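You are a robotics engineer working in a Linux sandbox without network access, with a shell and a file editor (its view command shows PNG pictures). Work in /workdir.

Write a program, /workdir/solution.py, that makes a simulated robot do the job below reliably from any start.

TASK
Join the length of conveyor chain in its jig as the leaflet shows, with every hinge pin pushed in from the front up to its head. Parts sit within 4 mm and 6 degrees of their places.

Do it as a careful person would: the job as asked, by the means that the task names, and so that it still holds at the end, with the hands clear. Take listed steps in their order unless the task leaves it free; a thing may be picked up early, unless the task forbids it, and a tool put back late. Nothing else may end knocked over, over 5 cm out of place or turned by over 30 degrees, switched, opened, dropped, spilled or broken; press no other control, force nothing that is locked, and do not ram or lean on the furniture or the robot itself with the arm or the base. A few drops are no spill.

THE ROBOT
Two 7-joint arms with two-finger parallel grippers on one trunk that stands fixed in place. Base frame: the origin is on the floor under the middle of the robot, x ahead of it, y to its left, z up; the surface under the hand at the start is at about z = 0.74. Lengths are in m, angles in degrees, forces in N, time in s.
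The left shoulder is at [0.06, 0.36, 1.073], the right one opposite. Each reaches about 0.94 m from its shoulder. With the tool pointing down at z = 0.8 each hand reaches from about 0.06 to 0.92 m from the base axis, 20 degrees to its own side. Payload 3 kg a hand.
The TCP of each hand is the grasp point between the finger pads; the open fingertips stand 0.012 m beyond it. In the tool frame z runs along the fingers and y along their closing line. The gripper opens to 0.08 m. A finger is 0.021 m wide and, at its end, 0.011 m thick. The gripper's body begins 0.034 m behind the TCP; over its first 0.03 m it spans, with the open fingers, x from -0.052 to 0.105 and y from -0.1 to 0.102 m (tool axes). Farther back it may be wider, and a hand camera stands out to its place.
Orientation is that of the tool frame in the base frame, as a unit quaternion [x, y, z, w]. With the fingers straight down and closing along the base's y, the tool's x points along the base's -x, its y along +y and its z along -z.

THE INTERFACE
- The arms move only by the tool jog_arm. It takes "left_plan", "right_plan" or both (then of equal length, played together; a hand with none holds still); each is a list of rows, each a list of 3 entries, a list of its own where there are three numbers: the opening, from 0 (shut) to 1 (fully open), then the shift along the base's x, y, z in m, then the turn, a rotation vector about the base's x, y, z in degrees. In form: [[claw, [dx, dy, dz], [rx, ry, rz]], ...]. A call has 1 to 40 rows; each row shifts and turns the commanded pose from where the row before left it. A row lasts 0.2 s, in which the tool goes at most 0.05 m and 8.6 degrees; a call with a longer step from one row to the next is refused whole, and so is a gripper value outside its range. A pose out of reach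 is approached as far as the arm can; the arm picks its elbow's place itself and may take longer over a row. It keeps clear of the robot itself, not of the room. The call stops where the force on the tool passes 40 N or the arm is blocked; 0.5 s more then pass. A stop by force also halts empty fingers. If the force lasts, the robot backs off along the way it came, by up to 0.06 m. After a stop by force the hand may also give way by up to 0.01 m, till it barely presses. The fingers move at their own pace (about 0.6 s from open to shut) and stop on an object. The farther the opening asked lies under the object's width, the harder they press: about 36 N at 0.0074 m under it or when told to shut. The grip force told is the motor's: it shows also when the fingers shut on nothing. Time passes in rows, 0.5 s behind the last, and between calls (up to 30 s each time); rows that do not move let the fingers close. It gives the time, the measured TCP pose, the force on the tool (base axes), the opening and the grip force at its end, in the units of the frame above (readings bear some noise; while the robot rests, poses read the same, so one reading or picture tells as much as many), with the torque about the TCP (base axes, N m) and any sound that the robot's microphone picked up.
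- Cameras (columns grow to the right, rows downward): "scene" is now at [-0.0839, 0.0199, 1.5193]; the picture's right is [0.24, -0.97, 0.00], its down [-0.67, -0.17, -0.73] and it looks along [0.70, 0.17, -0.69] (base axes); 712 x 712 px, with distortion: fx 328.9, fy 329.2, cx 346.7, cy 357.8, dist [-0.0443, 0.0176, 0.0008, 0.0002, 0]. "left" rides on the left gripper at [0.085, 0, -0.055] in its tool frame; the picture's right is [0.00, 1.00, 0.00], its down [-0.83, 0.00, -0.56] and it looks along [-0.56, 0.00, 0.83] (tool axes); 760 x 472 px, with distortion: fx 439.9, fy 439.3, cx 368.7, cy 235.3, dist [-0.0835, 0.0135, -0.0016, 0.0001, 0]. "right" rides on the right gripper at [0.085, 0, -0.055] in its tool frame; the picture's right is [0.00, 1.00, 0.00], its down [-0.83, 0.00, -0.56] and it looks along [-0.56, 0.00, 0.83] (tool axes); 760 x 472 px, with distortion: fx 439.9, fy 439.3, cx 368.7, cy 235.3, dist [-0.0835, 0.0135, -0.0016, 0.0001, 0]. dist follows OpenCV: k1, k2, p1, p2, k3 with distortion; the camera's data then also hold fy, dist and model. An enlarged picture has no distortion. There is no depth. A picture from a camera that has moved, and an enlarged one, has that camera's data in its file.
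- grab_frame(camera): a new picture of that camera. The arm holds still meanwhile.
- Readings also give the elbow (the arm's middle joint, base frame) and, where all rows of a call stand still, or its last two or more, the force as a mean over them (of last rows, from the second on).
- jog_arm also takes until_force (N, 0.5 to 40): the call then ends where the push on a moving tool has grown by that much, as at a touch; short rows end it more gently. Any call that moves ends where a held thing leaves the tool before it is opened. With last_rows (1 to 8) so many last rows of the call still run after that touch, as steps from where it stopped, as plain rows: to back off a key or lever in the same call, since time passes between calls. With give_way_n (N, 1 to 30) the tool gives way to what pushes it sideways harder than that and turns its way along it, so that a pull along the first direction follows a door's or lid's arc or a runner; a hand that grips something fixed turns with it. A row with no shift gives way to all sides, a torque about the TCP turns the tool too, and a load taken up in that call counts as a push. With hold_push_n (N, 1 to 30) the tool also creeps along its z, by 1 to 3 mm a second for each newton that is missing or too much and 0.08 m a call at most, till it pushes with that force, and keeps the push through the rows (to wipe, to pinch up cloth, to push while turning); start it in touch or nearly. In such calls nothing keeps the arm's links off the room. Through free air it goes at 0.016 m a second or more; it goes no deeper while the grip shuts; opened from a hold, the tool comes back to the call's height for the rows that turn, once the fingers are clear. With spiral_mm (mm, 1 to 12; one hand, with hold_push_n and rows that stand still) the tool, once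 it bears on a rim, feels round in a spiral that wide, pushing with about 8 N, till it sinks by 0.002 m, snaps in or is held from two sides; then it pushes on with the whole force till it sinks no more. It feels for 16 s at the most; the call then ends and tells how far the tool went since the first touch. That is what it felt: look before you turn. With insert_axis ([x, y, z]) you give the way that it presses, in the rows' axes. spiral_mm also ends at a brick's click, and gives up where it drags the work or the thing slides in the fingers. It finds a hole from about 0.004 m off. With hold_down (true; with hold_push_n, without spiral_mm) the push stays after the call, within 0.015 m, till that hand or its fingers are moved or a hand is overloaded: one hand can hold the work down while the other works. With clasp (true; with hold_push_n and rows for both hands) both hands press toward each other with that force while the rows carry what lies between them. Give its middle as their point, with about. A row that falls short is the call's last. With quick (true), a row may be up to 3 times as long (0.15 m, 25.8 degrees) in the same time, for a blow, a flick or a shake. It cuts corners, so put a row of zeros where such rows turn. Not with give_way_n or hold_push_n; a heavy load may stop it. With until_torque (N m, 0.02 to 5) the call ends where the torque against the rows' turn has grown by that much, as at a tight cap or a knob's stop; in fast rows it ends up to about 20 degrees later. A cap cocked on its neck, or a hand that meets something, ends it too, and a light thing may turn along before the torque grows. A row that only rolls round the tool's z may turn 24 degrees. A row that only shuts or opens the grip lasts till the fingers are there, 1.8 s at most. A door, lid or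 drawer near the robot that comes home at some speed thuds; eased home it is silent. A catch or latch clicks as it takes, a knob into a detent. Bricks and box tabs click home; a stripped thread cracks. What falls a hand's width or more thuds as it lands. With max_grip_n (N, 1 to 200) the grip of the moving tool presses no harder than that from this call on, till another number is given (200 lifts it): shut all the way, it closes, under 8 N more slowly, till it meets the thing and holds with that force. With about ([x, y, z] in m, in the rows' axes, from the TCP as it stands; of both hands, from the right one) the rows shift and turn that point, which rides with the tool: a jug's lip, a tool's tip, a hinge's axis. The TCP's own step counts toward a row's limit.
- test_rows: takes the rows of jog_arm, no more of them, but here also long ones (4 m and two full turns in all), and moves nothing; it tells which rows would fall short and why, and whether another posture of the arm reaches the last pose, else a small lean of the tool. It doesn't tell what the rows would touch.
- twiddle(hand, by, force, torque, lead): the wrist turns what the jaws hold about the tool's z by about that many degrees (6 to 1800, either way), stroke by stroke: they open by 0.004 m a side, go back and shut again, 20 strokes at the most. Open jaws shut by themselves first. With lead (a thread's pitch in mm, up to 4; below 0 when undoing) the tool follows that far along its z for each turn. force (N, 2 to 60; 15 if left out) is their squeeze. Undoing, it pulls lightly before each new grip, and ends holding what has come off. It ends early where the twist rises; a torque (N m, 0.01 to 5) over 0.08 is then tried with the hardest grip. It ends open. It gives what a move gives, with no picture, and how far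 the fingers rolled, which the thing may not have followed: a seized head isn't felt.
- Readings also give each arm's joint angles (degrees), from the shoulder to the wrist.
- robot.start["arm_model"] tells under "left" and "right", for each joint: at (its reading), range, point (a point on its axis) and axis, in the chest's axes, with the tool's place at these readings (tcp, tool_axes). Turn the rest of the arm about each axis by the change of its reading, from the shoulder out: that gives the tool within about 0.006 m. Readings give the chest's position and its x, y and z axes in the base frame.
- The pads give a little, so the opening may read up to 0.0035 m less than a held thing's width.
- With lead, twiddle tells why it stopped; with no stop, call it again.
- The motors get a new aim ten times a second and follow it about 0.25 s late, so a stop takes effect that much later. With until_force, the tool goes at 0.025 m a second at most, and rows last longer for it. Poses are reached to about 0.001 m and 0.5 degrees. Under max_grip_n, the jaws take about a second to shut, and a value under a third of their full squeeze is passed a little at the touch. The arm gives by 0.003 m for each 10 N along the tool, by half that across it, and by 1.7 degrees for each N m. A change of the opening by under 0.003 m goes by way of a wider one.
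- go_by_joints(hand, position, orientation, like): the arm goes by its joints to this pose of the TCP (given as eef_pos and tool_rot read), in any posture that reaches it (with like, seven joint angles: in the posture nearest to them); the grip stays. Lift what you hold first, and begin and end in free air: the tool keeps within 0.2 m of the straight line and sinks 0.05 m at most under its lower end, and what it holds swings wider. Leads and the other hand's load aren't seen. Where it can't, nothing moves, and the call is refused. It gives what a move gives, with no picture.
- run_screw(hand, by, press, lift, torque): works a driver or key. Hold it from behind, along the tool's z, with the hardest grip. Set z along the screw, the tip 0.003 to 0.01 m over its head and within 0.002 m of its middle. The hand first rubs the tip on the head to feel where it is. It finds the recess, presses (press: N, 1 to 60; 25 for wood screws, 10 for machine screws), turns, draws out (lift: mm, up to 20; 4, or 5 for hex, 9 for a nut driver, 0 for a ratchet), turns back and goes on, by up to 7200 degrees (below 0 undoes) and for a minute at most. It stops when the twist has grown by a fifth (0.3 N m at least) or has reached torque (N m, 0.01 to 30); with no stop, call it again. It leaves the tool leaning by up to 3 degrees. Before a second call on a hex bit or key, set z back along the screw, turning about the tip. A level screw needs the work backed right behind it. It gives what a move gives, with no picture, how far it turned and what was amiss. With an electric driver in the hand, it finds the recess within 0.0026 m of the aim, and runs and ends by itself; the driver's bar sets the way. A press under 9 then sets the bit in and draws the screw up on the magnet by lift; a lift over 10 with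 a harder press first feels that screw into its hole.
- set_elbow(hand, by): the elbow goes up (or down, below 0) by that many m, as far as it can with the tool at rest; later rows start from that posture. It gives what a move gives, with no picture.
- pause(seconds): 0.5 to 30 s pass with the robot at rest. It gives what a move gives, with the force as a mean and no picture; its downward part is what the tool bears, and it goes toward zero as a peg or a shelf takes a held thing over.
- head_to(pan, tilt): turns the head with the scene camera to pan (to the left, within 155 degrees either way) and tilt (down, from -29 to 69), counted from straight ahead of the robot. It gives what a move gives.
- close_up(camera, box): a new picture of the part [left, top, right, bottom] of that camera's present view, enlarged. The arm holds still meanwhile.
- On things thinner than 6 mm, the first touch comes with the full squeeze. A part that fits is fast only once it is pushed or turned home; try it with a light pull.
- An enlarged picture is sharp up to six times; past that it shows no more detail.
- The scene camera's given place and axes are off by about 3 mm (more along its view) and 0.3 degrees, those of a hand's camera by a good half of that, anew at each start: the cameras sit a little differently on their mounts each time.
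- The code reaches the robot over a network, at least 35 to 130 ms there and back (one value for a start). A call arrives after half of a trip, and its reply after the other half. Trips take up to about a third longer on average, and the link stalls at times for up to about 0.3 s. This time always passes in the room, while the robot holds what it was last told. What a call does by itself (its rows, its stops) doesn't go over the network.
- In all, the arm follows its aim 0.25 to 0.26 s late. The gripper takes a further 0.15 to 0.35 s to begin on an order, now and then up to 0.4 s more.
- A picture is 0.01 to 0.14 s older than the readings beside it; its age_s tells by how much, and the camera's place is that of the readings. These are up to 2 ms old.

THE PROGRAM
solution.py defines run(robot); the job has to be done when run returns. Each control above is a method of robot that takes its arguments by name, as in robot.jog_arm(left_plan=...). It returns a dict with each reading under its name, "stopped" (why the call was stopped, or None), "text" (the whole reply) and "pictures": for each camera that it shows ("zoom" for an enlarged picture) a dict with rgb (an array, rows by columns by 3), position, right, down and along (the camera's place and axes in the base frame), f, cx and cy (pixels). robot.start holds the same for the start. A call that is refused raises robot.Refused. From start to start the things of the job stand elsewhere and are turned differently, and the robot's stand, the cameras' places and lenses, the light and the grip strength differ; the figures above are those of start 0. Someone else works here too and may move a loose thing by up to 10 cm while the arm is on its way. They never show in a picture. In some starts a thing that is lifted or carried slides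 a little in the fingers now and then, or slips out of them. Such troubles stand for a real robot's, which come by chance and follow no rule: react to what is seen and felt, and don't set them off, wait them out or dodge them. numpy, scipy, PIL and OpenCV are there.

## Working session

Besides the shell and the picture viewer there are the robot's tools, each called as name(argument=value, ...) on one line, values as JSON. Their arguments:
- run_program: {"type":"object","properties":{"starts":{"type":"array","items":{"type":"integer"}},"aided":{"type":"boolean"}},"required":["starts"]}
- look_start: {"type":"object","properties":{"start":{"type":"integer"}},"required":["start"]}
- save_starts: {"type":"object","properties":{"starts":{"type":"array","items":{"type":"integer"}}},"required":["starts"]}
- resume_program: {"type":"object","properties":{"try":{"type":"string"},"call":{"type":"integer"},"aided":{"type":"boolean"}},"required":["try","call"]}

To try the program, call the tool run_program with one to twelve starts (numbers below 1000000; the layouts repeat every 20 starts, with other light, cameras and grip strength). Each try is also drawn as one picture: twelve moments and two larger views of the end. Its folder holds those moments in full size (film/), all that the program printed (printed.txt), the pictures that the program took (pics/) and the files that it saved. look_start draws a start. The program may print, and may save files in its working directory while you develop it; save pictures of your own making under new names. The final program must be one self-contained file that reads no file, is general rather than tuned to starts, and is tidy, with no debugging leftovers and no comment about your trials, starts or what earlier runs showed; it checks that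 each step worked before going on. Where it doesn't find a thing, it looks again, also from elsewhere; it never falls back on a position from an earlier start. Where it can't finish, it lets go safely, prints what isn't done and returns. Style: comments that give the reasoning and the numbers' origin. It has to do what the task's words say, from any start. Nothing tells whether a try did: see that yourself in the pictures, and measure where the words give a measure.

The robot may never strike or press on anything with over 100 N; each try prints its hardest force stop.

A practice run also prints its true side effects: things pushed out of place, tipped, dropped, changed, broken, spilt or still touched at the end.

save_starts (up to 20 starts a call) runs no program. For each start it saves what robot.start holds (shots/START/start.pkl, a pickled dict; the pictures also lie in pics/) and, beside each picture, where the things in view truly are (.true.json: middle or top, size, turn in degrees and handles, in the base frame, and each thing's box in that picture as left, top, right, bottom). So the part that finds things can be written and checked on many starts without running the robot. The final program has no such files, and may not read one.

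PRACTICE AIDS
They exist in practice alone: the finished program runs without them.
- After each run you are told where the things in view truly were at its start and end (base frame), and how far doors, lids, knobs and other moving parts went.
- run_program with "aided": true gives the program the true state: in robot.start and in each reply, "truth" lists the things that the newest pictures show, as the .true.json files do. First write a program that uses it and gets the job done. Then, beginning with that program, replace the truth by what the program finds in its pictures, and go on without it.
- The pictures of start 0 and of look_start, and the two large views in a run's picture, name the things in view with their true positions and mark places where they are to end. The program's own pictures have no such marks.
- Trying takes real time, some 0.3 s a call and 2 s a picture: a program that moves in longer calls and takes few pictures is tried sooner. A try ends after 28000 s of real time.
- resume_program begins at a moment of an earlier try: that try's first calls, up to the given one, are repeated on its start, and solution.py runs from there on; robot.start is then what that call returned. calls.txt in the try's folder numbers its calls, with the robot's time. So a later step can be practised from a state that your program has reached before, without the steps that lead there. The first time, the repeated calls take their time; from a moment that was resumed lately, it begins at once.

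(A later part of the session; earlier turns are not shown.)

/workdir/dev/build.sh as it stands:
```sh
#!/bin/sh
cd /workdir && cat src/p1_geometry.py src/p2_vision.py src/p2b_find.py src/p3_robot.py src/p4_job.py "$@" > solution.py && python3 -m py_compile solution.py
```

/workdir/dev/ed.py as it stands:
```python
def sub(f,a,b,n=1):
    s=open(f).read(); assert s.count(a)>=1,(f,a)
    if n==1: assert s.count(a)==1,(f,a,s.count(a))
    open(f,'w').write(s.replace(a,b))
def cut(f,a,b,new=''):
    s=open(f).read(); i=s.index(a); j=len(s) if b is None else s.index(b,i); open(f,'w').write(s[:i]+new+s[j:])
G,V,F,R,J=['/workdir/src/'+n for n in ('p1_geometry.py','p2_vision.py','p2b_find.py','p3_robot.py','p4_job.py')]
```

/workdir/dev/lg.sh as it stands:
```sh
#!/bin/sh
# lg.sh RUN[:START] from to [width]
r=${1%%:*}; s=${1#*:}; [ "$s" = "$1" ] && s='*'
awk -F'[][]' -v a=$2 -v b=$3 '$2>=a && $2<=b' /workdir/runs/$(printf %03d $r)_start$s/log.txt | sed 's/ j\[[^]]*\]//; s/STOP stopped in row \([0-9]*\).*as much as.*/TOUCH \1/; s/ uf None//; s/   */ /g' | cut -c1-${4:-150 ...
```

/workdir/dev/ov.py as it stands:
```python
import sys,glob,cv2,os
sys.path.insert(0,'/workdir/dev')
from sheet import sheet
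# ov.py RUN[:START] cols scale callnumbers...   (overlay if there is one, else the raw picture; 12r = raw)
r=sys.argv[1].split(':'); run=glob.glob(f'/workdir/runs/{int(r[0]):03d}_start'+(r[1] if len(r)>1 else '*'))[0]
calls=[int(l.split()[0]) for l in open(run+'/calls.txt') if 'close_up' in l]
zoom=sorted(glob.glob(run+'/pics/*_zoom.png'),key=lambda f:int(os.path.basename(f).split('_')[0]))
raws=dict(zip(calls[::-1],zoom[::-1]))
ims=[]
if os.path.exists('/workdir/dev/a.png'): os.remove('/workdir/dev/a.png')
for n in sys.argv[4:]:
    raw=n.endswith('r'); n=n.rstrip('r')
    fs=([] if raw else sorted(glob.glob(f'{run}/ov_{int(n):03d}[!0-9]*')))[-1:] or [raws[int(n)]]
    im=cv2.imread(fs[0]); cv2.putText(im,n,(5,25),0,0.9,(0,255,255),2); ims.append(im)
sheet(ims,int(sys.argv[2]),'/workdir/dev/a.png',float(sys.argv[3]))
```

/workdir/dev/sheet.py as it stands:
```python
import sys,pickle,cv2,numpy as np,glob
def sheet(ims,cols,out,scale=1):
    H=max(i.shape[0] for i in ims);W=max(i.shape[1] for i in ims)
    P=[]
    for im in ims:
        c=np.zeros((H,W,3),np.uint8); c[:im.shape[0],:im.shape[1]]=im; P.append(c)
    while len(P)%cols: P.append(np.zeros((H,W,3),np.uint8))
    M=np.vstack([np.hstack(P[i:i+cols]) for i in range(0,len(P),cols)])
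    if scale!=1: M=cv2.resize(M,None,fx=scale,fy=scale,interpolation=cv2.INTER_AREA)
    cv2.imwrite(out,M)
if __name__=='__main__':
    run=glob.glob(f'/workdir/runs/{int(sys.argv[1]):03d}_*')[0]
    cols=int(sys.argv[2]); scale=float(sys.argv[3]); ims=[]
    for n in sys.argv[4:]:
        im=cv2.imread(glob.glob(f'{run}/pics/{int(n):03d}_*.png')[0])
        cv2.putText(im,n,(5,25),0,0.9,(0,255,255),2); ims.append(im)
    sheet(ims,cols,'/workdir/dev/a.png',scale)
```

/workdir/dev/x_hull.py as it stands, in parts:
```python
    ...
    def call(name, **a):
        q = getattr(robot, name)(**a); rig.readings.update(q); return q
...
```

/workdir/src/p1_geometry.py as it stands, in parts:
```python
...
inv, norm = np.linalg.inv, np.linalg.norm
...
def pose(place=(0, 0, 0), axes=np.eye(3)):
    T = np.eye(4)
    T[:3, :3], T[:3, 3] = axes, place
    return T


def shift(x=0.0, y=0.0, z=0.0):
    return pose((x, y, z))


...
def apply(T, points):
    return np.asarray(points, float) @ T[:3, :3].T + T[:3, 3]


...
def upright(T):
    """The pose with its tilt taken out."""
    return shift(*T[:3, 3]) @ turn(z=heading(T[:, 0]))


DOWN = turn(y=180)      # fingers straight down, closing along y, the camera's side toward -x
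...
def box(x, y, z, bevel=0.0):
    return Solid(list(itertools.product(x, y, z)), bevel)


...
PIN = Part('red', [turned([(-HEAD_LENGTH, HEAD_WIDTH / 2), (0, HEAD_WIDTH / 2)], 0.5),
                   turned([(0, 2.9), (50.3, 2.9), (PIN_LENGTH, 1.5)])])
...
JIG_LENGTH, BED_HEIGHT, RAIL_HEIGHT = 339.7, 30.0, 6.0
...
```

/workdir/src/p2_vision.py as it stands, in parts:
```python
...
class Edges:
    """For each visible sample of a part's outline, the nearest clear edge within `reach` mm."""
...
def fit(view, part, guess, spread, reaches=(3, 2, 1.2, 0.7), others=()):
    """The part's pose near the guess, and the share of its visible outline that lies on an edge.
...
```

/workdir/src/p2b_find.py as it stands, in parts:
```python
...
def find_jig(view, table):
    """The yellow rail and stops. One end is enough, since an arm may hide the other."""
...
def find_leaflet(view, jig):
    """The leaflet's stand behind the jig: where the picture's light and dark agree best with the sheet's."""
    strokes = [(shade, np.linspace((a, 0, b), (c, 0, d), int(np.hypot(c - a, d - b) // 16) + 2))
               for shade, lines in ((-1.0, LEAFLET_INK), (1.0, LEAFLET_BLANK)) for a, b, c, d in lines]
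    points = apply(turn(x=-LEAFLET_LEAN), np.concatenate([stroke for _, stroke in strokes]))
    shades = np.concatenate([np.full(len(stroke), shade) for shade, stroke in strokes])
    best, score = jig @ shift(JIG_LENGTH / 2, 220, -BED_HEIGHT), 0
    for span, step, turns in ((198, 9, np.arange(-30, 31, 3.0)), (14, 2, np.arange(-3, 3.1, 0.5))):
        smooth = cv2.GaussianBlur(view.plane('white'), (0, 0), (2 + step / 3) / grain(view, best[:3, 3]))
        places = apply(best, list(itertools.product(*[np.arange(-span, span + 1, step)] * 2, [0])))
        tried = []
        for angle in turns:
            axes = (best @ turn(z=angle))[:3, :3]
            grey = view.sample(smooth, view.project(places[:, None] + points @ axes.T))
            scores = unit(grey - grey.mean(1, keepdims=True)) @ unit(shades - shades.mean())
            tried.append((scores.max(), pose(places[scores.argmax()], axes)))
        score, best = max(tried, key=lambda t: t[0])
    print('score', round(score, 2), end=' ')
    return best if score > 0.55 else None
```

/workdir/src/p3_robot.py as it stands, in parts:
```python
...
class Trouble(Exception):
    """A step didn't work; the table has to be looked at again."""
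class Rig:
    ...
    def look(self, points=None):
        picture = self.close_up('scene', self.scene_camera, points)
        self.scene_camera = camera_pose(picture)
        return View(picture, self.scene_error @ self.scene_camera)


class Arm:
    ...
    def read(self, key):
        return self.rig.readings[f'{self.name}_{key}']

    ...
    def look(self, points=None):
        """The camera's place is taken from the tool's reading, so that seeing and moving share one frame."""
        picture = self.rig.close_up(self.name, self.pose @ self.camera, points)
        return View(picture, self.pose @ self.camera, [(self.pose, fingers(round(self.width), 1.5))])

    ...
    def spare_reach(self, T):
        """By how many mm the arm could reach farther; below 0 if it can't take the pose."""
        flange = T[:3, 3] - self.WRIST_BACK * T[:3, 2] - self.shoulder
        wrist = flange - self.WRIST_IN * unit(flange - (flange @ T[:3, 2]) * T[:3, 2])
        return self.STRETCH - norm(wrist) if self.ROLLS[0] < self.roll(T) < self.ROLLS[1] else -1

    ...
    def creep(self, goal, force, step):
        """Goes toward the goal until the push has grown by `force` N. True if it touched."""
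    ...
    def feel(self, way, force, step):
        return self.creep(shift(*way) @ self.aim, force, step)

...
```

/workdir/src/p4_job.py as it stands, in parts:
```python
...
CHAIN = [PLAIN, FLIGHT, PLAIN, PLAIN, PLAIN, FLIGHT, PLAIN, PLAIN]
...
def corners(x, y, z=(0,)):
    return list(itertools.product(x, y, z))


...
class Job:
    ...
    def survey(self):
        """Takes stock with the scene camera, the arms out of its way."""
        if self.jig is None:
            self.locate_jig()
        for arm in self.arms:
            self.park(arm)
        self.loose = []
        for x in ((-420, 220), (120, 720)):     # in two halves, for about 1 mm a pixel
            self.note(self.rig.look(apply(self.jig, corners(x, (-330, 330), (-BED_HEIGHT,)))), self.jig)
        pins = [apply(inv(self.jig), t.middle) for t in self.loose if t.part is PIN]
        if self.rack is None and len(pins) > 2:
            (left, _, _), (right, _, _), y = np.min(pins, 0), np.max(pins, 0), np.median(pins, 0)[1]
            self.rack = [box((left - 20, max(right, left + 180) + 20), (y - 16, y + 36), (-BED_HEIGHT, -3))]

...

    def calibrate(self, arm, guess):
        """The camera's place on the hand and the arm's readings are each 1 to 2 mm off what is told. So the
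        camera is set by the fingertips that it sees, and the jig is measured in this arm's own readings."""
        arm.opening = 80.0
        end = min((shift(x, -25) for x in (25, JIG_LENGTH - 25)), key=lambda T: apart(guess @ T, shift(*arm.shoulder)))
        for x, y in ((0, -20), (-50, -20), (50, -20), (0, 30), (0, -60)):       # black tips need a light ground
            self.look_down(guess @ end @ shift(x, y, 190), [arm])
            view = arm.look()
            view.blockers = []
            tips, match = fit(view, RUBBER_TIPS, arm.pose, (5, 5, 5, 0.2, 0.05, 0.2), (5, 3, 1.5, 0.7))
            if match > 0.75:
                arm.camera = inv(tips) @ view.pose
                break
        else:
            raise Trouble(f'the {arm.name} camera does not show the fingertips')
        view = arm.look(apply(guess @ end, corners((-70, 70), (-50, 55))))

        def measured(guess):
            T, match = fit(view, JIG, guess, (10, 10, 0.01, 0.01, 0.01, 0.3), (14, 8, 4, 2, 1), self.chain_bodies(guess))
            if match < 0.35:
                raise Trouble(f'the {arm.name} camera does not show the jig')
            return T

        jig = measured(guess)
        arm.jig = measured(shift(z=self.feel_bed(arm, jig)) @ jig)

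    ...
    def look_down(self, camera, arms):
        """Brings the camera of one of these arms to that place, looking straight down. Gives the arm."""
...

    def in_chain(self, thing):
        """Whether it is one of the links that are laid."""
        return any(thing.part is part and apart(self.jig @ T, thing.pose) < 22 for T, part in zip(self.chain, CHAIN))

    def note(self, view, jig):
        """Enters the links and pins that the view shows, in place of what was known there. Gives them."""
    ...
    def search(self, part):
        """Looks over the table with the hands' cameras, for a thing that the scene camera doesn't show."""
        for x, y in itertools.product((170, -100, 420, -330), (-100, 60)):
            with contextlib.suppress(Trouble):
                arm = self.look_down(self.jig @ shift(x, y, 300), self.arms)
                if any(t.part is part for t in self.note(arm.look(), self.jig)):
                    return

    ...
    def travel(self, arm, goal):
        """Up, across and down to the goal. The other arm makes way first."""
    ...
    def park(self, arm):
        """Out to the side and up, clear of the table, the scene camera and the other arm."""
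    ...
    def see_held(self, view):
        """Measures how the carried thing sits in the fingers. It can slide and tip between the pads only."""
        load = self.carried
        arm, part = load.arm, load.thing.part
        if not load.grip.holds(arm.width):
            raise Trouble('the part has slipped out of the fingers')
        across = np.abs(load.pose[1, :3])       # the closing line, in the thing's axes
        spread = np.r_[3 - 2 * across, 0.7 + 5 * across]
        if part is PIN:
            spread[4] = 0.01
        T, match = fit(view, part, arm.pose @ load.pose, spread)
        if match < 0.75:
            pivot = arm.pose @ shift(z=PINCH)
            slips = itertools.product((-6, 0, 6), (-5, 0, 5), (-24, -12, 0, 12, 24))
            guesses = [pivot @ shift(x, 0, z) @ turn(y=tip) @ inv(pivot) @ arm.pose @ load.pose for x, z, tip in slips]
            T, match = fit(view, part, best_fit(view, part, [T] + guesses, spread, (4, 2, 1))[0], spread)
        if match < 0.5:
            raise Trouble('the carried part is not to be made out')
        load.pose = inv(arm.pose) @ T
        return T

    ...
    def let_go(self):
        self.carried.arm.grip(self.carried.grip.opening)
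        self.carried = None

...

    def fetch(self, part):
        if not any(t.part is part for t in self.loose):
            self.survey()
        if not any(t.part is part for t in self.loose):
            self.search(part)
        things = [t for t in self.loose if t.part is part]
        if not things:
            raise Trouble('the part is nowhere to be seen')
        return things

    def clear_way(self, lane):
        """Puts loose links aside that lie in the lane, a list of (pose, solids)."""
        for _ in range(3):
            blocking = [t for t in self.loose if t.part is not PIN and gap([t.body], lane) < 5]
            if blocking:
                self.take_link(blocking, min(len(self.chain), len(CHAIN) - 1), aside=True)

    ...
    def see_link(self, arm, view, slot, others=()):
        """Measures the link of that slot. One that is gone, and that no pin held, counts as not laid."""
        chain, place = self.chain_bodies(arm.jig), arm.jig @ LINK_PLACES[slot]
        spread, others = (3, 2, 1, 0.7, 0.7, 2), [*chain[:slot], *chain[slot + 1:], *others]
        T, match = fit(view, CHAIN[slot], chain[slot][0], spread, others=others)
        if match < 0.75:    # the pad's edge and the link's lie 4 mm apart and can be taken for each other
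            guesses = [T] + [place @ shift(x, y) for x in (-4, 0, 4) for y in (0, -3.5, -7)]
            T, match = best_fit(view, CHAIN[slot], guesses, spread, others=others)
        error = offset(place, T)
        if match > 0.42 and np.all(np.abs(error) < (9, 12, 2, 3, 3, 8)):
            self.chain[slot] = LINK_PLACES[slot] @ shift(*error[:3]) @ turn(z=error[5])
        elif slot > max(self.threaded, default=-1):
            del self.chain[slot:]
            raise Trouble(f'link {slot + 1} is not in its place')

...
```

View /workdir/dev/a.png

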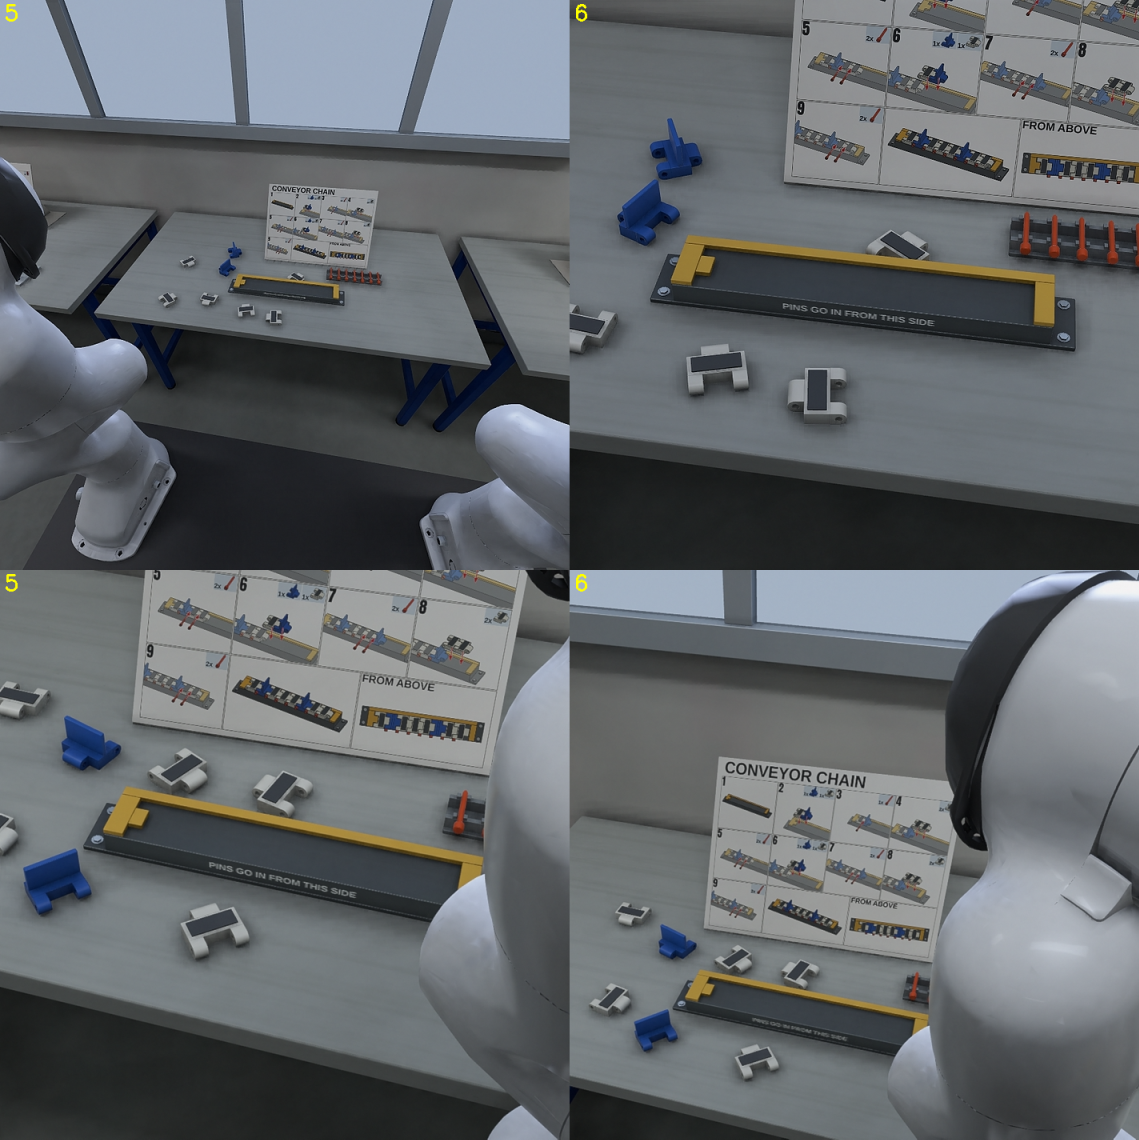

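```bash
cd /workdir && cat > /tmp/e.py <<'E'
exec(open('/workdir/dev/ed.py').read())
sub(F, "    print('score', round(score, 2), end=' ')\n    return best if score > 0.55 else None", "    return best if score > 0.6 else None        # 0.9 with the whole sheet in view")
cut(J, "        pins = [apply(inv(self.jig), t.middle) for t in self.loose if t.part is PIN]\n", "    def calibrate", '''        if self.rack is None:
            self.locate_rack()

    def locate_jig(self):
        """Finds the jig with the scene camera and measures it with a hand's. The difference, up to 10 mm, is
        the scene camera's error, which is then taken out of all its pictures."""
        for arm in self.arms:
            self.park(arm)
        pan, tilt = self.rig.robot.start['head pan, tilt']
        for turned_by in (0, 25, -25):
            self.rig.call('head_to', pan=pan + turned_by, tilt=tilt)
            seen = find_jig(self.rig.look(), self.table)
            if seen is not None:
                seen = find_jig(self.rig.look(apply(seen, corners((-80, 420), (-120, 80)))), self.table)
            if seen is not None:
                seen = upright(seen)
                behind = apply(seen, corners((-220, 560), (100, 480), (-BED_HEIGHT, 260)))
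                self.leaflet = find_leaflet(self.rig.look(behind), seen)
                if self.leaflet is not None:
                    break
        else:
            raise Trouble('the jig and its leaflet are not in sight')
        arm = max(self.arms, key=lambda arm: arm.spare_reach(seen @ DOWN))
        self.calibrate(arm, seen)
        self.rig.scene_error = arm.jig @ inv(seen)
        self.jig, self.leaflet = arm.jig, self.rig.scene_error @ self.leaflet
        self.table = self.jig[2, 3] - BED_HEIGHT

    def locate_rack(self):
        """The rack reaches 20 mm beyond its row of pins. A shoulder may hide part of that from the scene camera."""
        if not self.lying(PIN):
            self.search(PIN)
        for looks in range(3):
            pins = [apply(inv(self.jig), t.middle) for t in self.lying(PIN)]
            if not pins:
                raise Trouble('the pins are nowhere to be seen')
            (left, _, _), (right, _, _), y = np.min(pins, 0), np.max(pins, 0), np.median(pins, 0)[1]
            if len(pins) >= len(CHAIN) - 1 or looks == 2:
                break
            self.note(self.look_down(self.jig @ shift((left + right) / 2, y - 40, 260), self.arms).look(), self.jig)
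        self.rack = [box((left - 20, right + 20), (y - 16, y + 36), (-BED_HEIGHT, -3))]

''')
sub(J, '''    def in_chain(self, thing):''', '''    def lying(self, part):
        return [thing for thing in self.loose if thing.part is part]

    def in_chain(self, thing):''')
cut(J, "    def fetch(self, part):", "    def clear_way", '''    def fetch(self, part):
        if not self.lying(part):
            self.survey()
        if not self.lying(part):
            self.search(part)
        if not self.lying(part):
            raise Trouble('the part is nowhere to be seen')
        return self.lying(part)

''')
sub(J, '''        load = self.carried
        self.travel(load.arm, shift(z=25) @ load.tool(T))
        if not load.arm.creep(shift(z=6) @ load.tool(T), 2, 3):
            load.arm.feel((0, 0, -12), 2, 0.7)
        self.let_go()
''', '''        load = self.carried
        arm, tool = load.arm, load.tool(T)
        self.travel(arm, shift(z=25) @ tool)
        if not arm.creep(shift(z=8) @ tool, 2, 3):
            arm.feel((0, 0, -14), 2, 0.7)
        if arm.pose[2, 3] > tool[2, 3] + 13:        # more than it can have slid in the fingers
            self.attempts.append((arm, load.grip, T))
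            raise Trouble('something is in the way of putting the part down')
        self.let_go()
''')
sub(J, '''        T, match = fit(view, CHAIN[slot], chain[slot][0], spread, others=others)
        if match < 0.75:''', '''        if Edges(view, CHAIN[slot], chain[slot][0], 1, others).expected < 90:      # hidden: 300 samples in full view
            return
        T, match = fit(view, CHAIN[slot], chain[slot][0], spread, others=others)
        if match < 0.75:''')
E
python3 /tmp/e.py; dev/build.sh dev/dbg.py dev/hooks.py; for s in 42 45 47; do echo == $s; grep -E "SET_RIGHT|LAY_LINK . [12]|PRESS_PIN . (10|18|28)|TROUBLE|REFUSED" runs/019_start$s/log.txt | cut -c1-200; grep -E "see_link (best_)?fit" runs/019_start$s/log.txt | awk '{print $3,$4,$6}' | sort | awk '{k=$1" "$2; a[k]=a[k]" "$3} END{for(k in a) print k":"a[k]}'; done
```

```text
== 42
[246] SET_RIGHT
[353] PRESS_PIN 5 10
fit white: 0.53 0.70 0.73 0.73 0.73 0.73 0.75 0.76 0.76 0.77 0.77 0.78 0.78 0.78 0.79 0.79 0.79 0.80 0.80 0.80 0.80 0.81 0.81 0.82 0.82 0.83 0.84 0.84 0.85 0.85 0.85 0.86 0.86 0.87 0.87 0.87 0.88 0.88 0.88 0.88 0.89 0.89 0.89 0.91 0.91 0.92 0.93 0.93 0.94 0.95 0.97
best_fit blue: 0.64 0.67 0.70 0.71 0.72 0.73 0.73 0.75 0.76 0.78
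best_fit white: 0.71 0.73 0.74 0.75 0.80 0.81
fit blue: 0.30 0.40 0.64 0.64 0.64 0.66 0.70 0.71 0.72 0.73 0.75 0.75 0.76 0.76 0.78 0.78 0.79 0.82 0.84 0.86 0.87
== 45
[187] TROUBLE in lay_link the left arm stopped: stopped in row 12 (left hand): the held thing left the tool; the commanded pose is now the measured one
[228] SET_RIGHT
[240] SET_RIGHT
[257] SET_RIGHT
[292] PRESS_PIN 4 10
[337] TROUBLE in add_link the hand met something on the way down
[346] TROUBLE in add_link the hand met something on the way down
[400] LAY_LINK 7 1
[464] PRESS_PIN 4 10
[475] PRESS_PIN 2 10
fit white: 0.58 0.63 0.66 0.66 0.68 0.70 0.71 0.72 0.73 0.73 0.73 0.74 0.76 0.77 0.77 0.78 0.78 0.78 0.79 0.79 0.79 0.80 0.80 0.80 0.80 0.80 0.81 0.81 0.81 0.81 0.81 0.82 0.82 0.82 0.82 0.82 0.83 0.83 0.83 0.83 0.83 0.83 0.84 0.84 0.84 0.84 0.84 0.84 0.84 0.85 0.85 0.85 0.85 0.85 0.85 0.86 0.86 0.87 0.87 0.88 0.89 0.89 0.90 0.92
best_fit blue: 0.60 0.67 0.67 0.67 0.68 0.68 0.68 0.71 0.71 0.71 0.71 0.75 0.75 0.77 0.77 0.78 0.86
best_fit white: 0.66 0.68 0.69 0.70 0.71 0.71 0.74 0.74 0.74 0.74 0.75 0.84
fit blue: 0.58 0.59 0.63 0.65 0.65 0.66 0.67 0.68 0.69 0.69 0.73 0.74 0.74 0.74 0.74 0.74 0.75 0.75 0.75 0.79 0.80 0.80 0.81 0.85 0.91
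== 47
[80] SET_RIGHT
[155] SET_RIGHT
[167] SET_RIGHT
fit white: 0.50 0.53 0.53 0.56 0.57 0.58 0.70 0.71 0.73 0.73 0.73 0.74 0.74 0.74 0.75 0.75 0.75 0.75 0.76 0.76 0.76 0.76 0.77 0.77 0.77 0.78 0.78 0.78 0.78 0.78 0.78 0.79 0.80 0.80 0.81 0.82 0.82 0.83 0.85 0.85 0.85 0.86 0.86 0.86 0.86 0.87 0.87 0.87 0.88 0.88 0.88 0.88 0.90
best_fit blue: 0.60 0.61 0.64 0.66 0.68 0.69 0.70 0.71 0.72 0.73 0.75 0.77 0.78
best_fit white: 0.71 0.73 0.73 0.73 0.74 0.76 0.77 0.78 0.79 0.79 0.81 0.81 0.83 0.84 0.85 0.87
fit blue: 0.31 0.39 0.54 0.54 0.58 0.59 0.61 0.62 0.67 0.72 0.73 0.74 0.74 0.76 0.76 0.77 0.78 0.80 0.81 0.88 0.90
```

```bash
cd /workdir && f() { dev/lg.sh $1 $2 $3 130 | grep -vE "d\[0. 0. 0.\]|see_jig|noted|plan|SWING|see_link"; }; f 19:47 62 92; echo; f 19:47 128 180
```

```text
[62] t123 l rows 1 d[ 0.6 0. -0.4] uf 6 -> [766.4 -60.2 772.2] F[ 0.4 -0.2 -0.5] w16.5 
[63] THREAD_PIN 1
[64] t129 l rows 18 d[-119.5 282.1 66.4] -> [645.8 224.4 837.3] F[ 1.3 -1. -0.5] w9.4 
[65] see_held fit red match 0.97 off [ 0.21 -0.48 -0.4 -0.02 -0. -0.43]
[65] held [ 0.21 -0.54 0.01 -0.03 -0.22 -0.42]
[65] link 0 at [-0.14 -0.47 0.71 -0.08]
[65] link 1 at [ 0.25 -0.07 0.07 -0.13]
[66] t132 l rows 6 d[-62.8 -0.2 -26.5] -> [584.3 223.1 812.8] F[-0.8 0.1 0. ] w9.4 
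[67] t134 l rows 6 d[ 3. -0. -25.] uf 6 -> [586.5 221.2 786.4] F[-0.1 -0.7 0.5] w9.4 
[68] t134 l rows 1 d[0. 0.1 0.7] uf 6 -> [587.5 222. 787.3] F[-1.1 0.4 -0.8] w9.4 
[69] t135 l rows 1 d[-0. -0.4 0.1] uf 6 -> [587.3 222. 787.2] F[ 0.5 0.9 -0.5] w9.4 
[70] t136 l rows 1 d[-0. -0.4 0.2] uf 6 -> [587.3 222. 787.2] F[ 1.2 0.3 -0.4] w9.4 
[71] t137 l rows 1 d[-0. -0.4 0.2] uf 6 -> [587.3 220.7 787.3] F[-0.3 -0.3 -0.3] w9.4 
[72] t140 l rows 11 d[10. 0.4 0.1] uf 2.5 -> [597.2 221.5 786.9] F[-0.3 -0.2 -0.1] w9.4 
[73] t147 l rows 33 d[49.8 -0.1 -0. ] uf 6 -> [643.1 221.1 787.6] F[-0.3 0.3 -1. ] w9.4 TOUCH 33
[74] PRESS_PIN 1 7
[75] t150 l rows 4 d[-13.1 -0. 0. ] -> [630.2 221.6 787.3] F[-0.1 1.1 0. ] w16.7 
[77] t154 l rows 12 d[11.8 -0. -0. ] uf 7 -> [634.2 219.6 787.6] F[-0.6 0.6 -0.4] w0.0 TOUCH 10
[78] t155 l rows 3 d[-6. 0. 0.] -> [629.2 219.9 788.7] F[0.2 0. 1.6] w0.0 
[78] SEAT_PIN 1
[79] t157 l rows 7 d[-9.5 -0.5 64.4] -> [620.1 220.8 852.2] F[-0.5 0.8 0.2] w0.0 
[80] link 0 at [ 3.93 -0.35 0.73 0.05]
[80] link 1 at [ 4.15 -0.28 0.65 0.07]
[80] see_head fit red match 0.86 off [-0.12 0.35 -0. 0. 0. -0. ]
[80] head -0.05
[80] SET_RIGHT
[81] t165 l rows 20 d[ 67.3 -23.6 -42.2] -> [687.1 195.7 811.2] F[-1. 0.4 0.4] w68.3 
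[82] t167 l rows 7 d[ 0. 0. -20.] uf 6 -> [687.2 196.1 790.3] F[0. 0. 0.4] w68.3 
[83] t168 l rows 1 d[-0.7 0.5 -0.4] uf 6 -> [687.2 196.1 790.5] F[-0.5 -0.6 0.4] w68.3 
[84] t169 l rows 1 d[-0.7 0.5 -0.5] uf 6 -> [686.1 197.1 789.2] F[ 0. -0.3 0.9] w68.3 
[86] t171 l rows 3 d[ 1.3 -0. -0. ] uf 5 -> [685.6 196.7 789.6] F[-6. -0.2 1.8] w55.5 
[87] t174 l rows 9 d[0. 4.2 0. ] uf 8 -> [685.7 200.2 789.6] F[-8.3 -3.5 1.2] w55.5 
[88] t175 l rows 2 d[0. 0.7 0. ] uf 8 -> [685.7 201.7 789.5] F[-4.1 -1.8 2.2] w55.5 
[89] t176 l rows 2 d[-0. -0.8 -0. ] uf 8 -> [685.7 201.6 789.5] F[-5.9 -0.6 1.8] w55.5 
[91] t183 l rows 21 d[-68.6 19.7 62.2] -> [618.6 221.2 850.6] F[ 0.1 -0.2 -0.2] w67.4 
[92] link 0 at [ 0.13 -0.4 0.75 0.04]
[92] link 1 at [-0.47 -0.24 0.67 0.26]
[92] ADD_LINK 2

[128] link 2 at [-0.76 -0. 0.38 -0.03]
[128] link 3 at [-1.48 -0.09 0.44 0.13]
[128] ADD_PIN 2 False
[129] t258 l rows 8 d[-121.4 46.2 222.5] -> [ 564.7 169. 1076.2] F[ 0.2 0.4 -0.2] w68.0 
[132] t268 r rows 9 d[ 96.5 54.1 -206.5] -> [630.2 -44. 866. ] F[ 0.4 -0.3 -0.1] w80.0 
[133] calibrate fit black match 1.00 off [ 1.62 -1.26 -3.53 -0.01 -0. 0.01]
[135] t271 r rows 10 d[ 54.6 14.6 -70.9] -> [684.1 -31.4 794.9] F[0.3 0.6 0.4] w0.1 
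[136] t274 r rows 24 d[ 0. 0. -28.] uf 3 -> [684.4 -31.4 782. ] F[-0.1 0.2 -0.2] w0.1 TOUCH 13
[136] calibrated right cam [ 1.26 -0.64 3.83 0. -0. -0.01] jig [715.13 268.49 770. ] [ 0.2 0.71 -0. -0. -0. -0.15]
[137] t277 r rows 10 d[ 83.2 -59.2 56.8] -> [766.7 -90.3 836.6] F[0.7 0.4 0.1] w16.9 
[139] t279 r rows 3 d[-0.2 0.4 0. ] -> [766.9 -90.6 837.7] F[ 0.1 0.2 -0.4] w16.9 
[140] t282 r rows 11 d[ 0. 0. -54.7] uf 4 -> [767.4 -89.4 784.4] F[-0.9 -0.3 -0.2] w16.9 
[141] t284 r rows 5 d[ 0. 0. -12.] uf 6 -> [766.9 -89.6 771.6] F[-0.1 0.4 -0.2] w16.9 
[142] THREAD_PIN 2
[143] t289 r rows 18 d[-118.7 271.7 66.2] -> [648.4 182. 837.8] F[-0.5 -0.1 -0.7] w9.4 
[144] see_held fit red match 0.91 off [ 0.3 -0.18 -0.15 0.66 0. -0.57]
[144] held [ 0.3 0.47 0.18 0.72 0.22 -0.49]
[144] link 1 at [-0.5 -0.36 -0.21 -0.02]
[144] link 2 at [ 0.17 -0. 0.42 -0.09]
[145] t293 r rows 6 d[-64. 0.5 -26.7] -> [584.1 182.2 811.5] F[-0.8 -0.7 0. ] w9.4 
[146] t295 r rows 6 d[ 3. -0. -25.] uf 6 -> [587.2 182.2 786.2] F[-0.3 -0.6 -0.2] w9.4 
[147] t298 r rows 10 d[10. -0. 0.] uf 2.5 -> [597.3 182.2 786.3] F[-0.4 -0.2 1. ] w9.4 
[148] t305 r rows 33 d[49.8 -0.2 0. ] uf 6 -> [644.9 182.5 785.9] F[-3.2 -1. 0.6] w9.4 
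[149] PRESS_PIN 2 7
[150] t308 r rows 4 d[-15. -0.2 0. ] -> [631.1 181.8 786.4] F[0.4 0.3 0.3] w16.7 
[152] t311 r rows 11 d[10.7 -0. 0. ] uf 7 -> [635.8 182.2 786.1] F[-2.1 0.7 -0.4] w0.0 TOUCH 10
[153] t313 r rows 3 d[-6. 0. -0.] -> [630. 181.1 786.7] F[-0.4 0. -0.3] w0.0 
[153] SEAT_PIN 2
[154] t315 r rows 8 d[-11.1 -0.9 65.2] -> [618.1 180.5 851.5] F[-0.1 -0.6 -0.8] w0.0 
[155] link 1 at [-0.46 -0.31 0.66 0.1 ]
[155] link 2 at [ 0.88 -0.38 0.78 0. ]
[155] see_head fit red match 0.82 off [-0.37 0.28 -0. 0. 0. -0. ]
[155] head -0.12
[155] SET_RIGHT
[156] t321 r rows 20 d[ 67.8 -57.8 -42.4] -> [685.8 122.9 810.4] F[ 0.5 -0.6 0.4] w68.1 
[157] t323 r rows 7 d[ 0. 0. -20.] uf 6 -> [687. 122.9 789.7] F[-0.3 0.1 -0.9] w68.1 
[159] t326 r rows 3 d[ 1.1 -0. 0. ] uf 5 -> [685.4 123.5 789. ] F[-1.3 -0.6 0.2] w55.2 TOUCH 3
[160] t327 r rows 5 d[-0. -2.3 0. ] uf 8 -> [685.6 120.8 789.7] F[-0.5 0.6 0.6] w55.2 
[161] t328 r rows 1 d[ 0. 0.4 -0. ] uf 8 -> [685.6 120.8 789.6] F[-1. -0.1 -0.3] w55.2 
[162] t329 r rows 1 d[ 0. 0.4 -0. ] uf 8 -> [685.6 120.8 789.6] F[-1.1 -0.2 0.1] w55.2 
[164] t335 r rows 21 d[-67.8 19.2 62.4] -> [617.4 140.4 851.5] F[ 1.6 -1. -0.5] w68.3 
[165] link 2 at [ 0.36 -0.52 1.18 -0.02]
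[165] link 3 at [ 2.78 -0.52 0.96 -0.01]
[166] t339 r rows 5 d[-0. 80. -0.] -> [617.9 220.6 852.1] F[-0.1 -1.2 -0.9] w68.3 
[167] link 0 at [-0.05 -0.43 0.99 0.01]
[167] link 1 at [-0.4 -0.3 1.12 0.28]
[167] SET_RIGHT
[168] t345 r rows 20 d[ 66.7 -102. -41.9] -> [684.6 119.3 811. ] F[-0.2 -0.4 0. ] w68.3 
[169] t347 r rows 7 d[ 0. 0. -20.] uf 6 -> [685.9 118.8 789.6] F[-0.2 0.4 -0.1] w68.3 
[171] t350 r rows 4 d[ 1.5 -0. 0. ] uf 5 -> [685.5 119.3 789.7] F[-0.4 1.4 0.1] w55.1 TOUCH 4
[172] t352 r rows 5 d[ 0. 2.3 -0. ] uf 8 -> [685.2 121.7 789.9] F[-0.6 0.4 0.9] w55.1 
[174] t358 r rows 21 d[-66.7 19.7 61.9] -> [617.1 140.4 850.4] F[0.8 0.5 0.4] w67.9 
[175] link 2 at [ 0.23 -0.38 1.05 -0.03]
[175] link 3 at [-0.07 -0.53 0.61 0.01]
[176] t362 r rows 5 d[-0. 80. -0.] -> [617.6 220.7 850.1] F[ 1.1 0.2 -1. ] w67.9 
[177] link 0 at [-0.04 -0.43 1.05 0.1 ]
[177] link 1 at [-0.2 -0.35 1.34 0.32]
[177] ADD_PIN 3 False
[178] t366 r rows 15 d[ 150.4 -339.8 -14.9] -> [ 768.4 -121.5 835.7] F[-0.2 -0.4 1.1] w17.3 
[180] t368 r rows 3 d[ 0.1 -0.5 0. ] -> [ 768.4 -121.5 835.7] F[-0.6 -0.7 -0.7] w17.3 
```

```bash
cd /workdir && f() { dev/lg.sh $1 $2 $3 130 | grep -vE "d\[0. 0. 0.\]|see_jig|noted|plan|SWING|see_link"; }; f 19:45 284 297; echo;  f 19:45 388 412; echo; f 19:45 455 486 | grep -v rows;  python3 dev/ov.py 19:45 3 0.6 292 297 464 469 475 480
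```

```text
[284] t589 r rows 11 d[10. -0. 0.] uf 2.5 -> [499.1 53.3 785.7] F[-1.1 -0.2 0.2] w9.5 
[285] t594 r rows 33 d[49.8 -0.1 0. ] uf 6 -> [535. 53.9 787.2] F[ 1.1 -0.5 0.9] w9.5 TOUCH 26
[286] PRESS_PIN 4 7
[287] t597 r rows 4 d[-12.2 -0. -0.6] -> [523. 52.8 786.2] F[1.3 0.7 0.3] w16.5 
[289] t602 r rows 23 d[22.8 -0. 0. ] uf 7 -> [535.2 53.4 786. ] F[-0.1 -0.6 -0.8] w0.0 TOUCH 16
[290] t603 r rows 3 d[-6. 0. -0.] -> [529.5 52.8 786.1] F[ 0.4 -0.5 0. ] w0.0 
[290] SEAT_PIN 4
[291] t606 r rows 10 d[-9.9 -2.8 65.9] -> [519.7 49.9 850.7] F[-0.1 0.3 -0.2] w0.0 
[292] link 3 at [-2.67 -0.3 0.23 0.07]
[292] link 4 at [-3.26 -0.47 0.63 0.25]
[292] see_head fit red match 0.90 off [ 0.19 0.49 -0. 0. -0. 0. ]
[292] head -1.91
[292] PRESS_PIN 4 10
[293] t609 r rows 10 d[ 12.9 3. -50.7] -> [532.7 52.9 799.7] F[-0.2 0.3 0.4] w0.0 
[294] t611 r rows 6 d[ 0. 0. -15.] uf 4 -> [531.6 53.3 785.6] F[0.3 1. 0.2] w0.0 
[296] t614 r rows 12 d[11.9 0.1 0. ] uf 10 -> [537.5 53. 786.9] F[-0.2 -0.3 1.7] w0.0 TOUCH 8
[297] t615 r rows 3 d[-6. -0. -0.] -> [531.6 52.7 786. ] F[-0.3 0.4 -0.4] w0.0 

[388] t809 l rows 7 d[ 0. 0. -19.] uf 2 -> [695.6 113.5 762.8] F[-0.1 0. 0.4] w38.2 
[389] t811 l rows 18 d[ 0. 0. -12.] uf 2 -> [695.7 113.7 760.9] F[ 1.1 -0.3 0.6] w38.2 TOUCH 5
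[391] t817 l rows 19 d[-5.4 5.7 75.9] -> [691. 118.8 837.3] F[-0.3 -0.7 -0.2] w68.1 
[393] t819 l rows 3 d[-0.2 0.9 0. ] -> [690.3 120. 837. ] F[ 0.4 0.3 -0.6] w68.1 
[394] t822 l rows 14 d[ 0. 0. -65.5] uf 4 -> [689.9 119. 770.5] F[-0.3 0.1 -0.1] w68.1 
[395] t824 l rows 5 d[ 0. 0. -12.] uf 6 -> [690.3 119. 759.1] F[-0.4 -0.9 0.7] w68.1 
[396] t825 l rows 1 d[-0.5 0.9 0.1] uf 6 -> [690. 120.6 759.4] F[-0.5 0.3 -0.6] w68.1 
[397] LAY_LINK 7 0
[398] t830 l rows 16 d[-106.8 -225.6 54.2] -> [ 583.7 -105.1 812.8] F[ 0.1 0.3 -0.3] w54.9 
[399] see_held fit white match 0.89 off [ 0.03 -0.16 -0.21 -0.1 0.32 0.21]
[399] held [-0.27 -0.16 -0.19 -0.29 0.84 0.04]
[399] link 6 at [-1.56 -0.3 0.26 0.17]
[400] t833 l rows 7 d[ 0.1 1.1 -20. ] uf 6 -> [ 584.3 -104. 793.2] F[0.4 0.4 0.2] w54.9 TOUCH 7
[400] LAY_LINK 7 1
[401] t835 l rows 3 d[ 0. -1.3 20.2] -> [ 582.9 -104.5 814.5] F[ 0.3 -0.5 -0.4] w54.9 
[402] see_held fit white match 0.83 off [ 0.08 -0. -0.03 -0.02 -0.02 0.04]
[402] held [-0.19 -0.16 -0.23 -0.31 0.82 0.08]
[402] link 6 at [-1.73 -0.45 0.54 0.22]
[403] t837 l rows 7 d[ -0.1 1.2 -20.2] uf 6 -> [ 583. -103.9 793.9] F[ 0.5 -0.2 0.2] w54.9 
[404] t839 l rows 10 d[ 5. -0. -0.] uf 2 -> [ 585.2 -103.3 793.4] F[-1.1 0.9 -0.6] w54.9 TOUCH 7
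[405] t840 l rows 1 d[ 0.4 -0. -0. ] uf 7 -> [ 585.2 -103.4 793.4] F[-0.2 0.5 -0.4] w54.9 
[406] t843 l rows 13 d[ 0.3 18.3 -0. ] uf 7 -> [585.3 -85.4 794.1] F[-0.8 0.9 0.4] w54.9 
[407] t845 l rows 7 d[-0.3 -1.8 -2.7] uf 8 -> [585.2 -88.3 790.7] F[-0.6 0.2 0.4] w54.9 
[408] t847 l rows 3 d[ 0. 1.2 -0. ] uf 5 -> [585.1 -86. 791.1] F[ 0. -0.5 -0.4] w54.9 
[409] t848 l rows 2 d[-0. -0.7 0. ] uf 5 -> [585.4 -87.1 790.9] F[-0.2 0.3 -0.6] w54.9 
[410] t850 l rows 10 d[ 0. 0. -4.5] uf 2 -> [585.2 -87.5 789.7] F[-0.2 -0.1 -0.2] w54.9 TOUCH 6
[412] t853 l rows 4 d[ 0. 0. 60.] -> [584.9 -86.5 849.6] F[-1.3 -0.2 0. ] w67.6 

[455] SEAT_PIN 7
[457] link 6 at [-0.87 -0.17 0.41 0.52]
[457] link 7 at [-0.77 -0.1 0.67 0. ]
[457] see_head fit red match 0.91 off [ 0.05 0.38 -0. 0. -0. 0. ]
[457] head -0.02
[457] SEAT_PIN 7
[458] link 6 at [-0.88 -0.17 0.38 0.61]
[458] link 7 at [-0.76 -0.11 0.64 0.01]
[458] see_head fit red match 0.74 off [ 0.06 0.39 -0. 0. -0. 0. ]
[458] head -0.01
[458] SEAT_PIN 6
[460] link 5 at [-1.66 -0.3 1.01 0.29]
[460] link 6 at [-1.14 -0.13 0.18 0.52]
[460] see_head fit red match 0.91 off [-0.11 0.96 -0. 0. -0. 0. ]
[460] head -0.44
[460] SEAT_PIN 5
[462] link 4 at [-2.03 -0.56 0.27 0.32]
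[462] link 5 at [-1.22 -0.28 0.36 0.55]
[462] see_head fit red match 0.91 off [-0.52 0.4 -0. 0. 0. -0.01]
[462] head -0.5
[462] SEAT_PIN 4
[464] link 3 at [-1.54 -1.08 0.49 -0.05]
[464] link 4 at [-2.01 -0.6 0.54 0.22]
[464] see_head fit red match 0.84 off [ 0.11 0.39 -0.01 -0. -0. -0. ]
[464] head -1.01
[464] PRESS_PIN 4 10
[471] link 3 at [-1.78 -0.83 0.75 0.33]
[471] link 4 at [-1.95 -0.26 0.89 0.03]
[471] see_head fit red match 0.91 off [ 0.09 0.32 -0. 0. -0. 0. ]
[471] head -0.08
[471] SEAT_PIN 3
[473] link 2 at [-1.87 -0.77 0.81 0.13]
[473] link 3 at [-2.23 -0.8 0.68 0.29]
[473] see_head fit red match 0.91 off [ 0.12 0.66 -0. 0. -0. -0. ]
[473] head -0.24
[473] SEAT_PIN 2
[475] link 1 at [-1.12 -0.91 0.91 0.19]
[475] link 2 at [-1.47 -0.73 0.69 -0.11]
[475] see_head fit red match 0.84 off [ 0.39 0.5 -0. -0. -0. 0.01]
[475] head -0.9
[475] PRESS_PIN 2 10
[482] link 1 at [-0.92 -0.5 0.42 0.07]
[482] link 2 at [-1.32 -0.28 0.58 -0.21]
[482] see_head fit red match 0.86 off [ 0.29 0.81 -0. 0. -0. 0.01]
[482] head -0.09
[482] SEAT_PIN 1
[484] link 0 at [-0.3 -0.53 0.7 -0.1 ]
[484] link 1 at [-0.82 -0.52 0.66 0.2 ]
[484] see_head fit red match 0.91 off [-0.01 0.33 -0. 0. 0. -0.01]
[484] head -0.57Traceback (most recent call last):
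  File "/workdir/dev/ov.py", line 13, in <module>
    fs=([] if raw else sorted(glob.glob(f'{run}/ov_{int(n):03d}[!0-9]*')))[-1:] or [raws[int(n)]]
                                                                                    ~~~~^^^^^^^^
KeyError: 297
```

View /workdir/dev/a.png

```text
The path /workdir/dev/a.png does not exist. Please provide a valid path.
```

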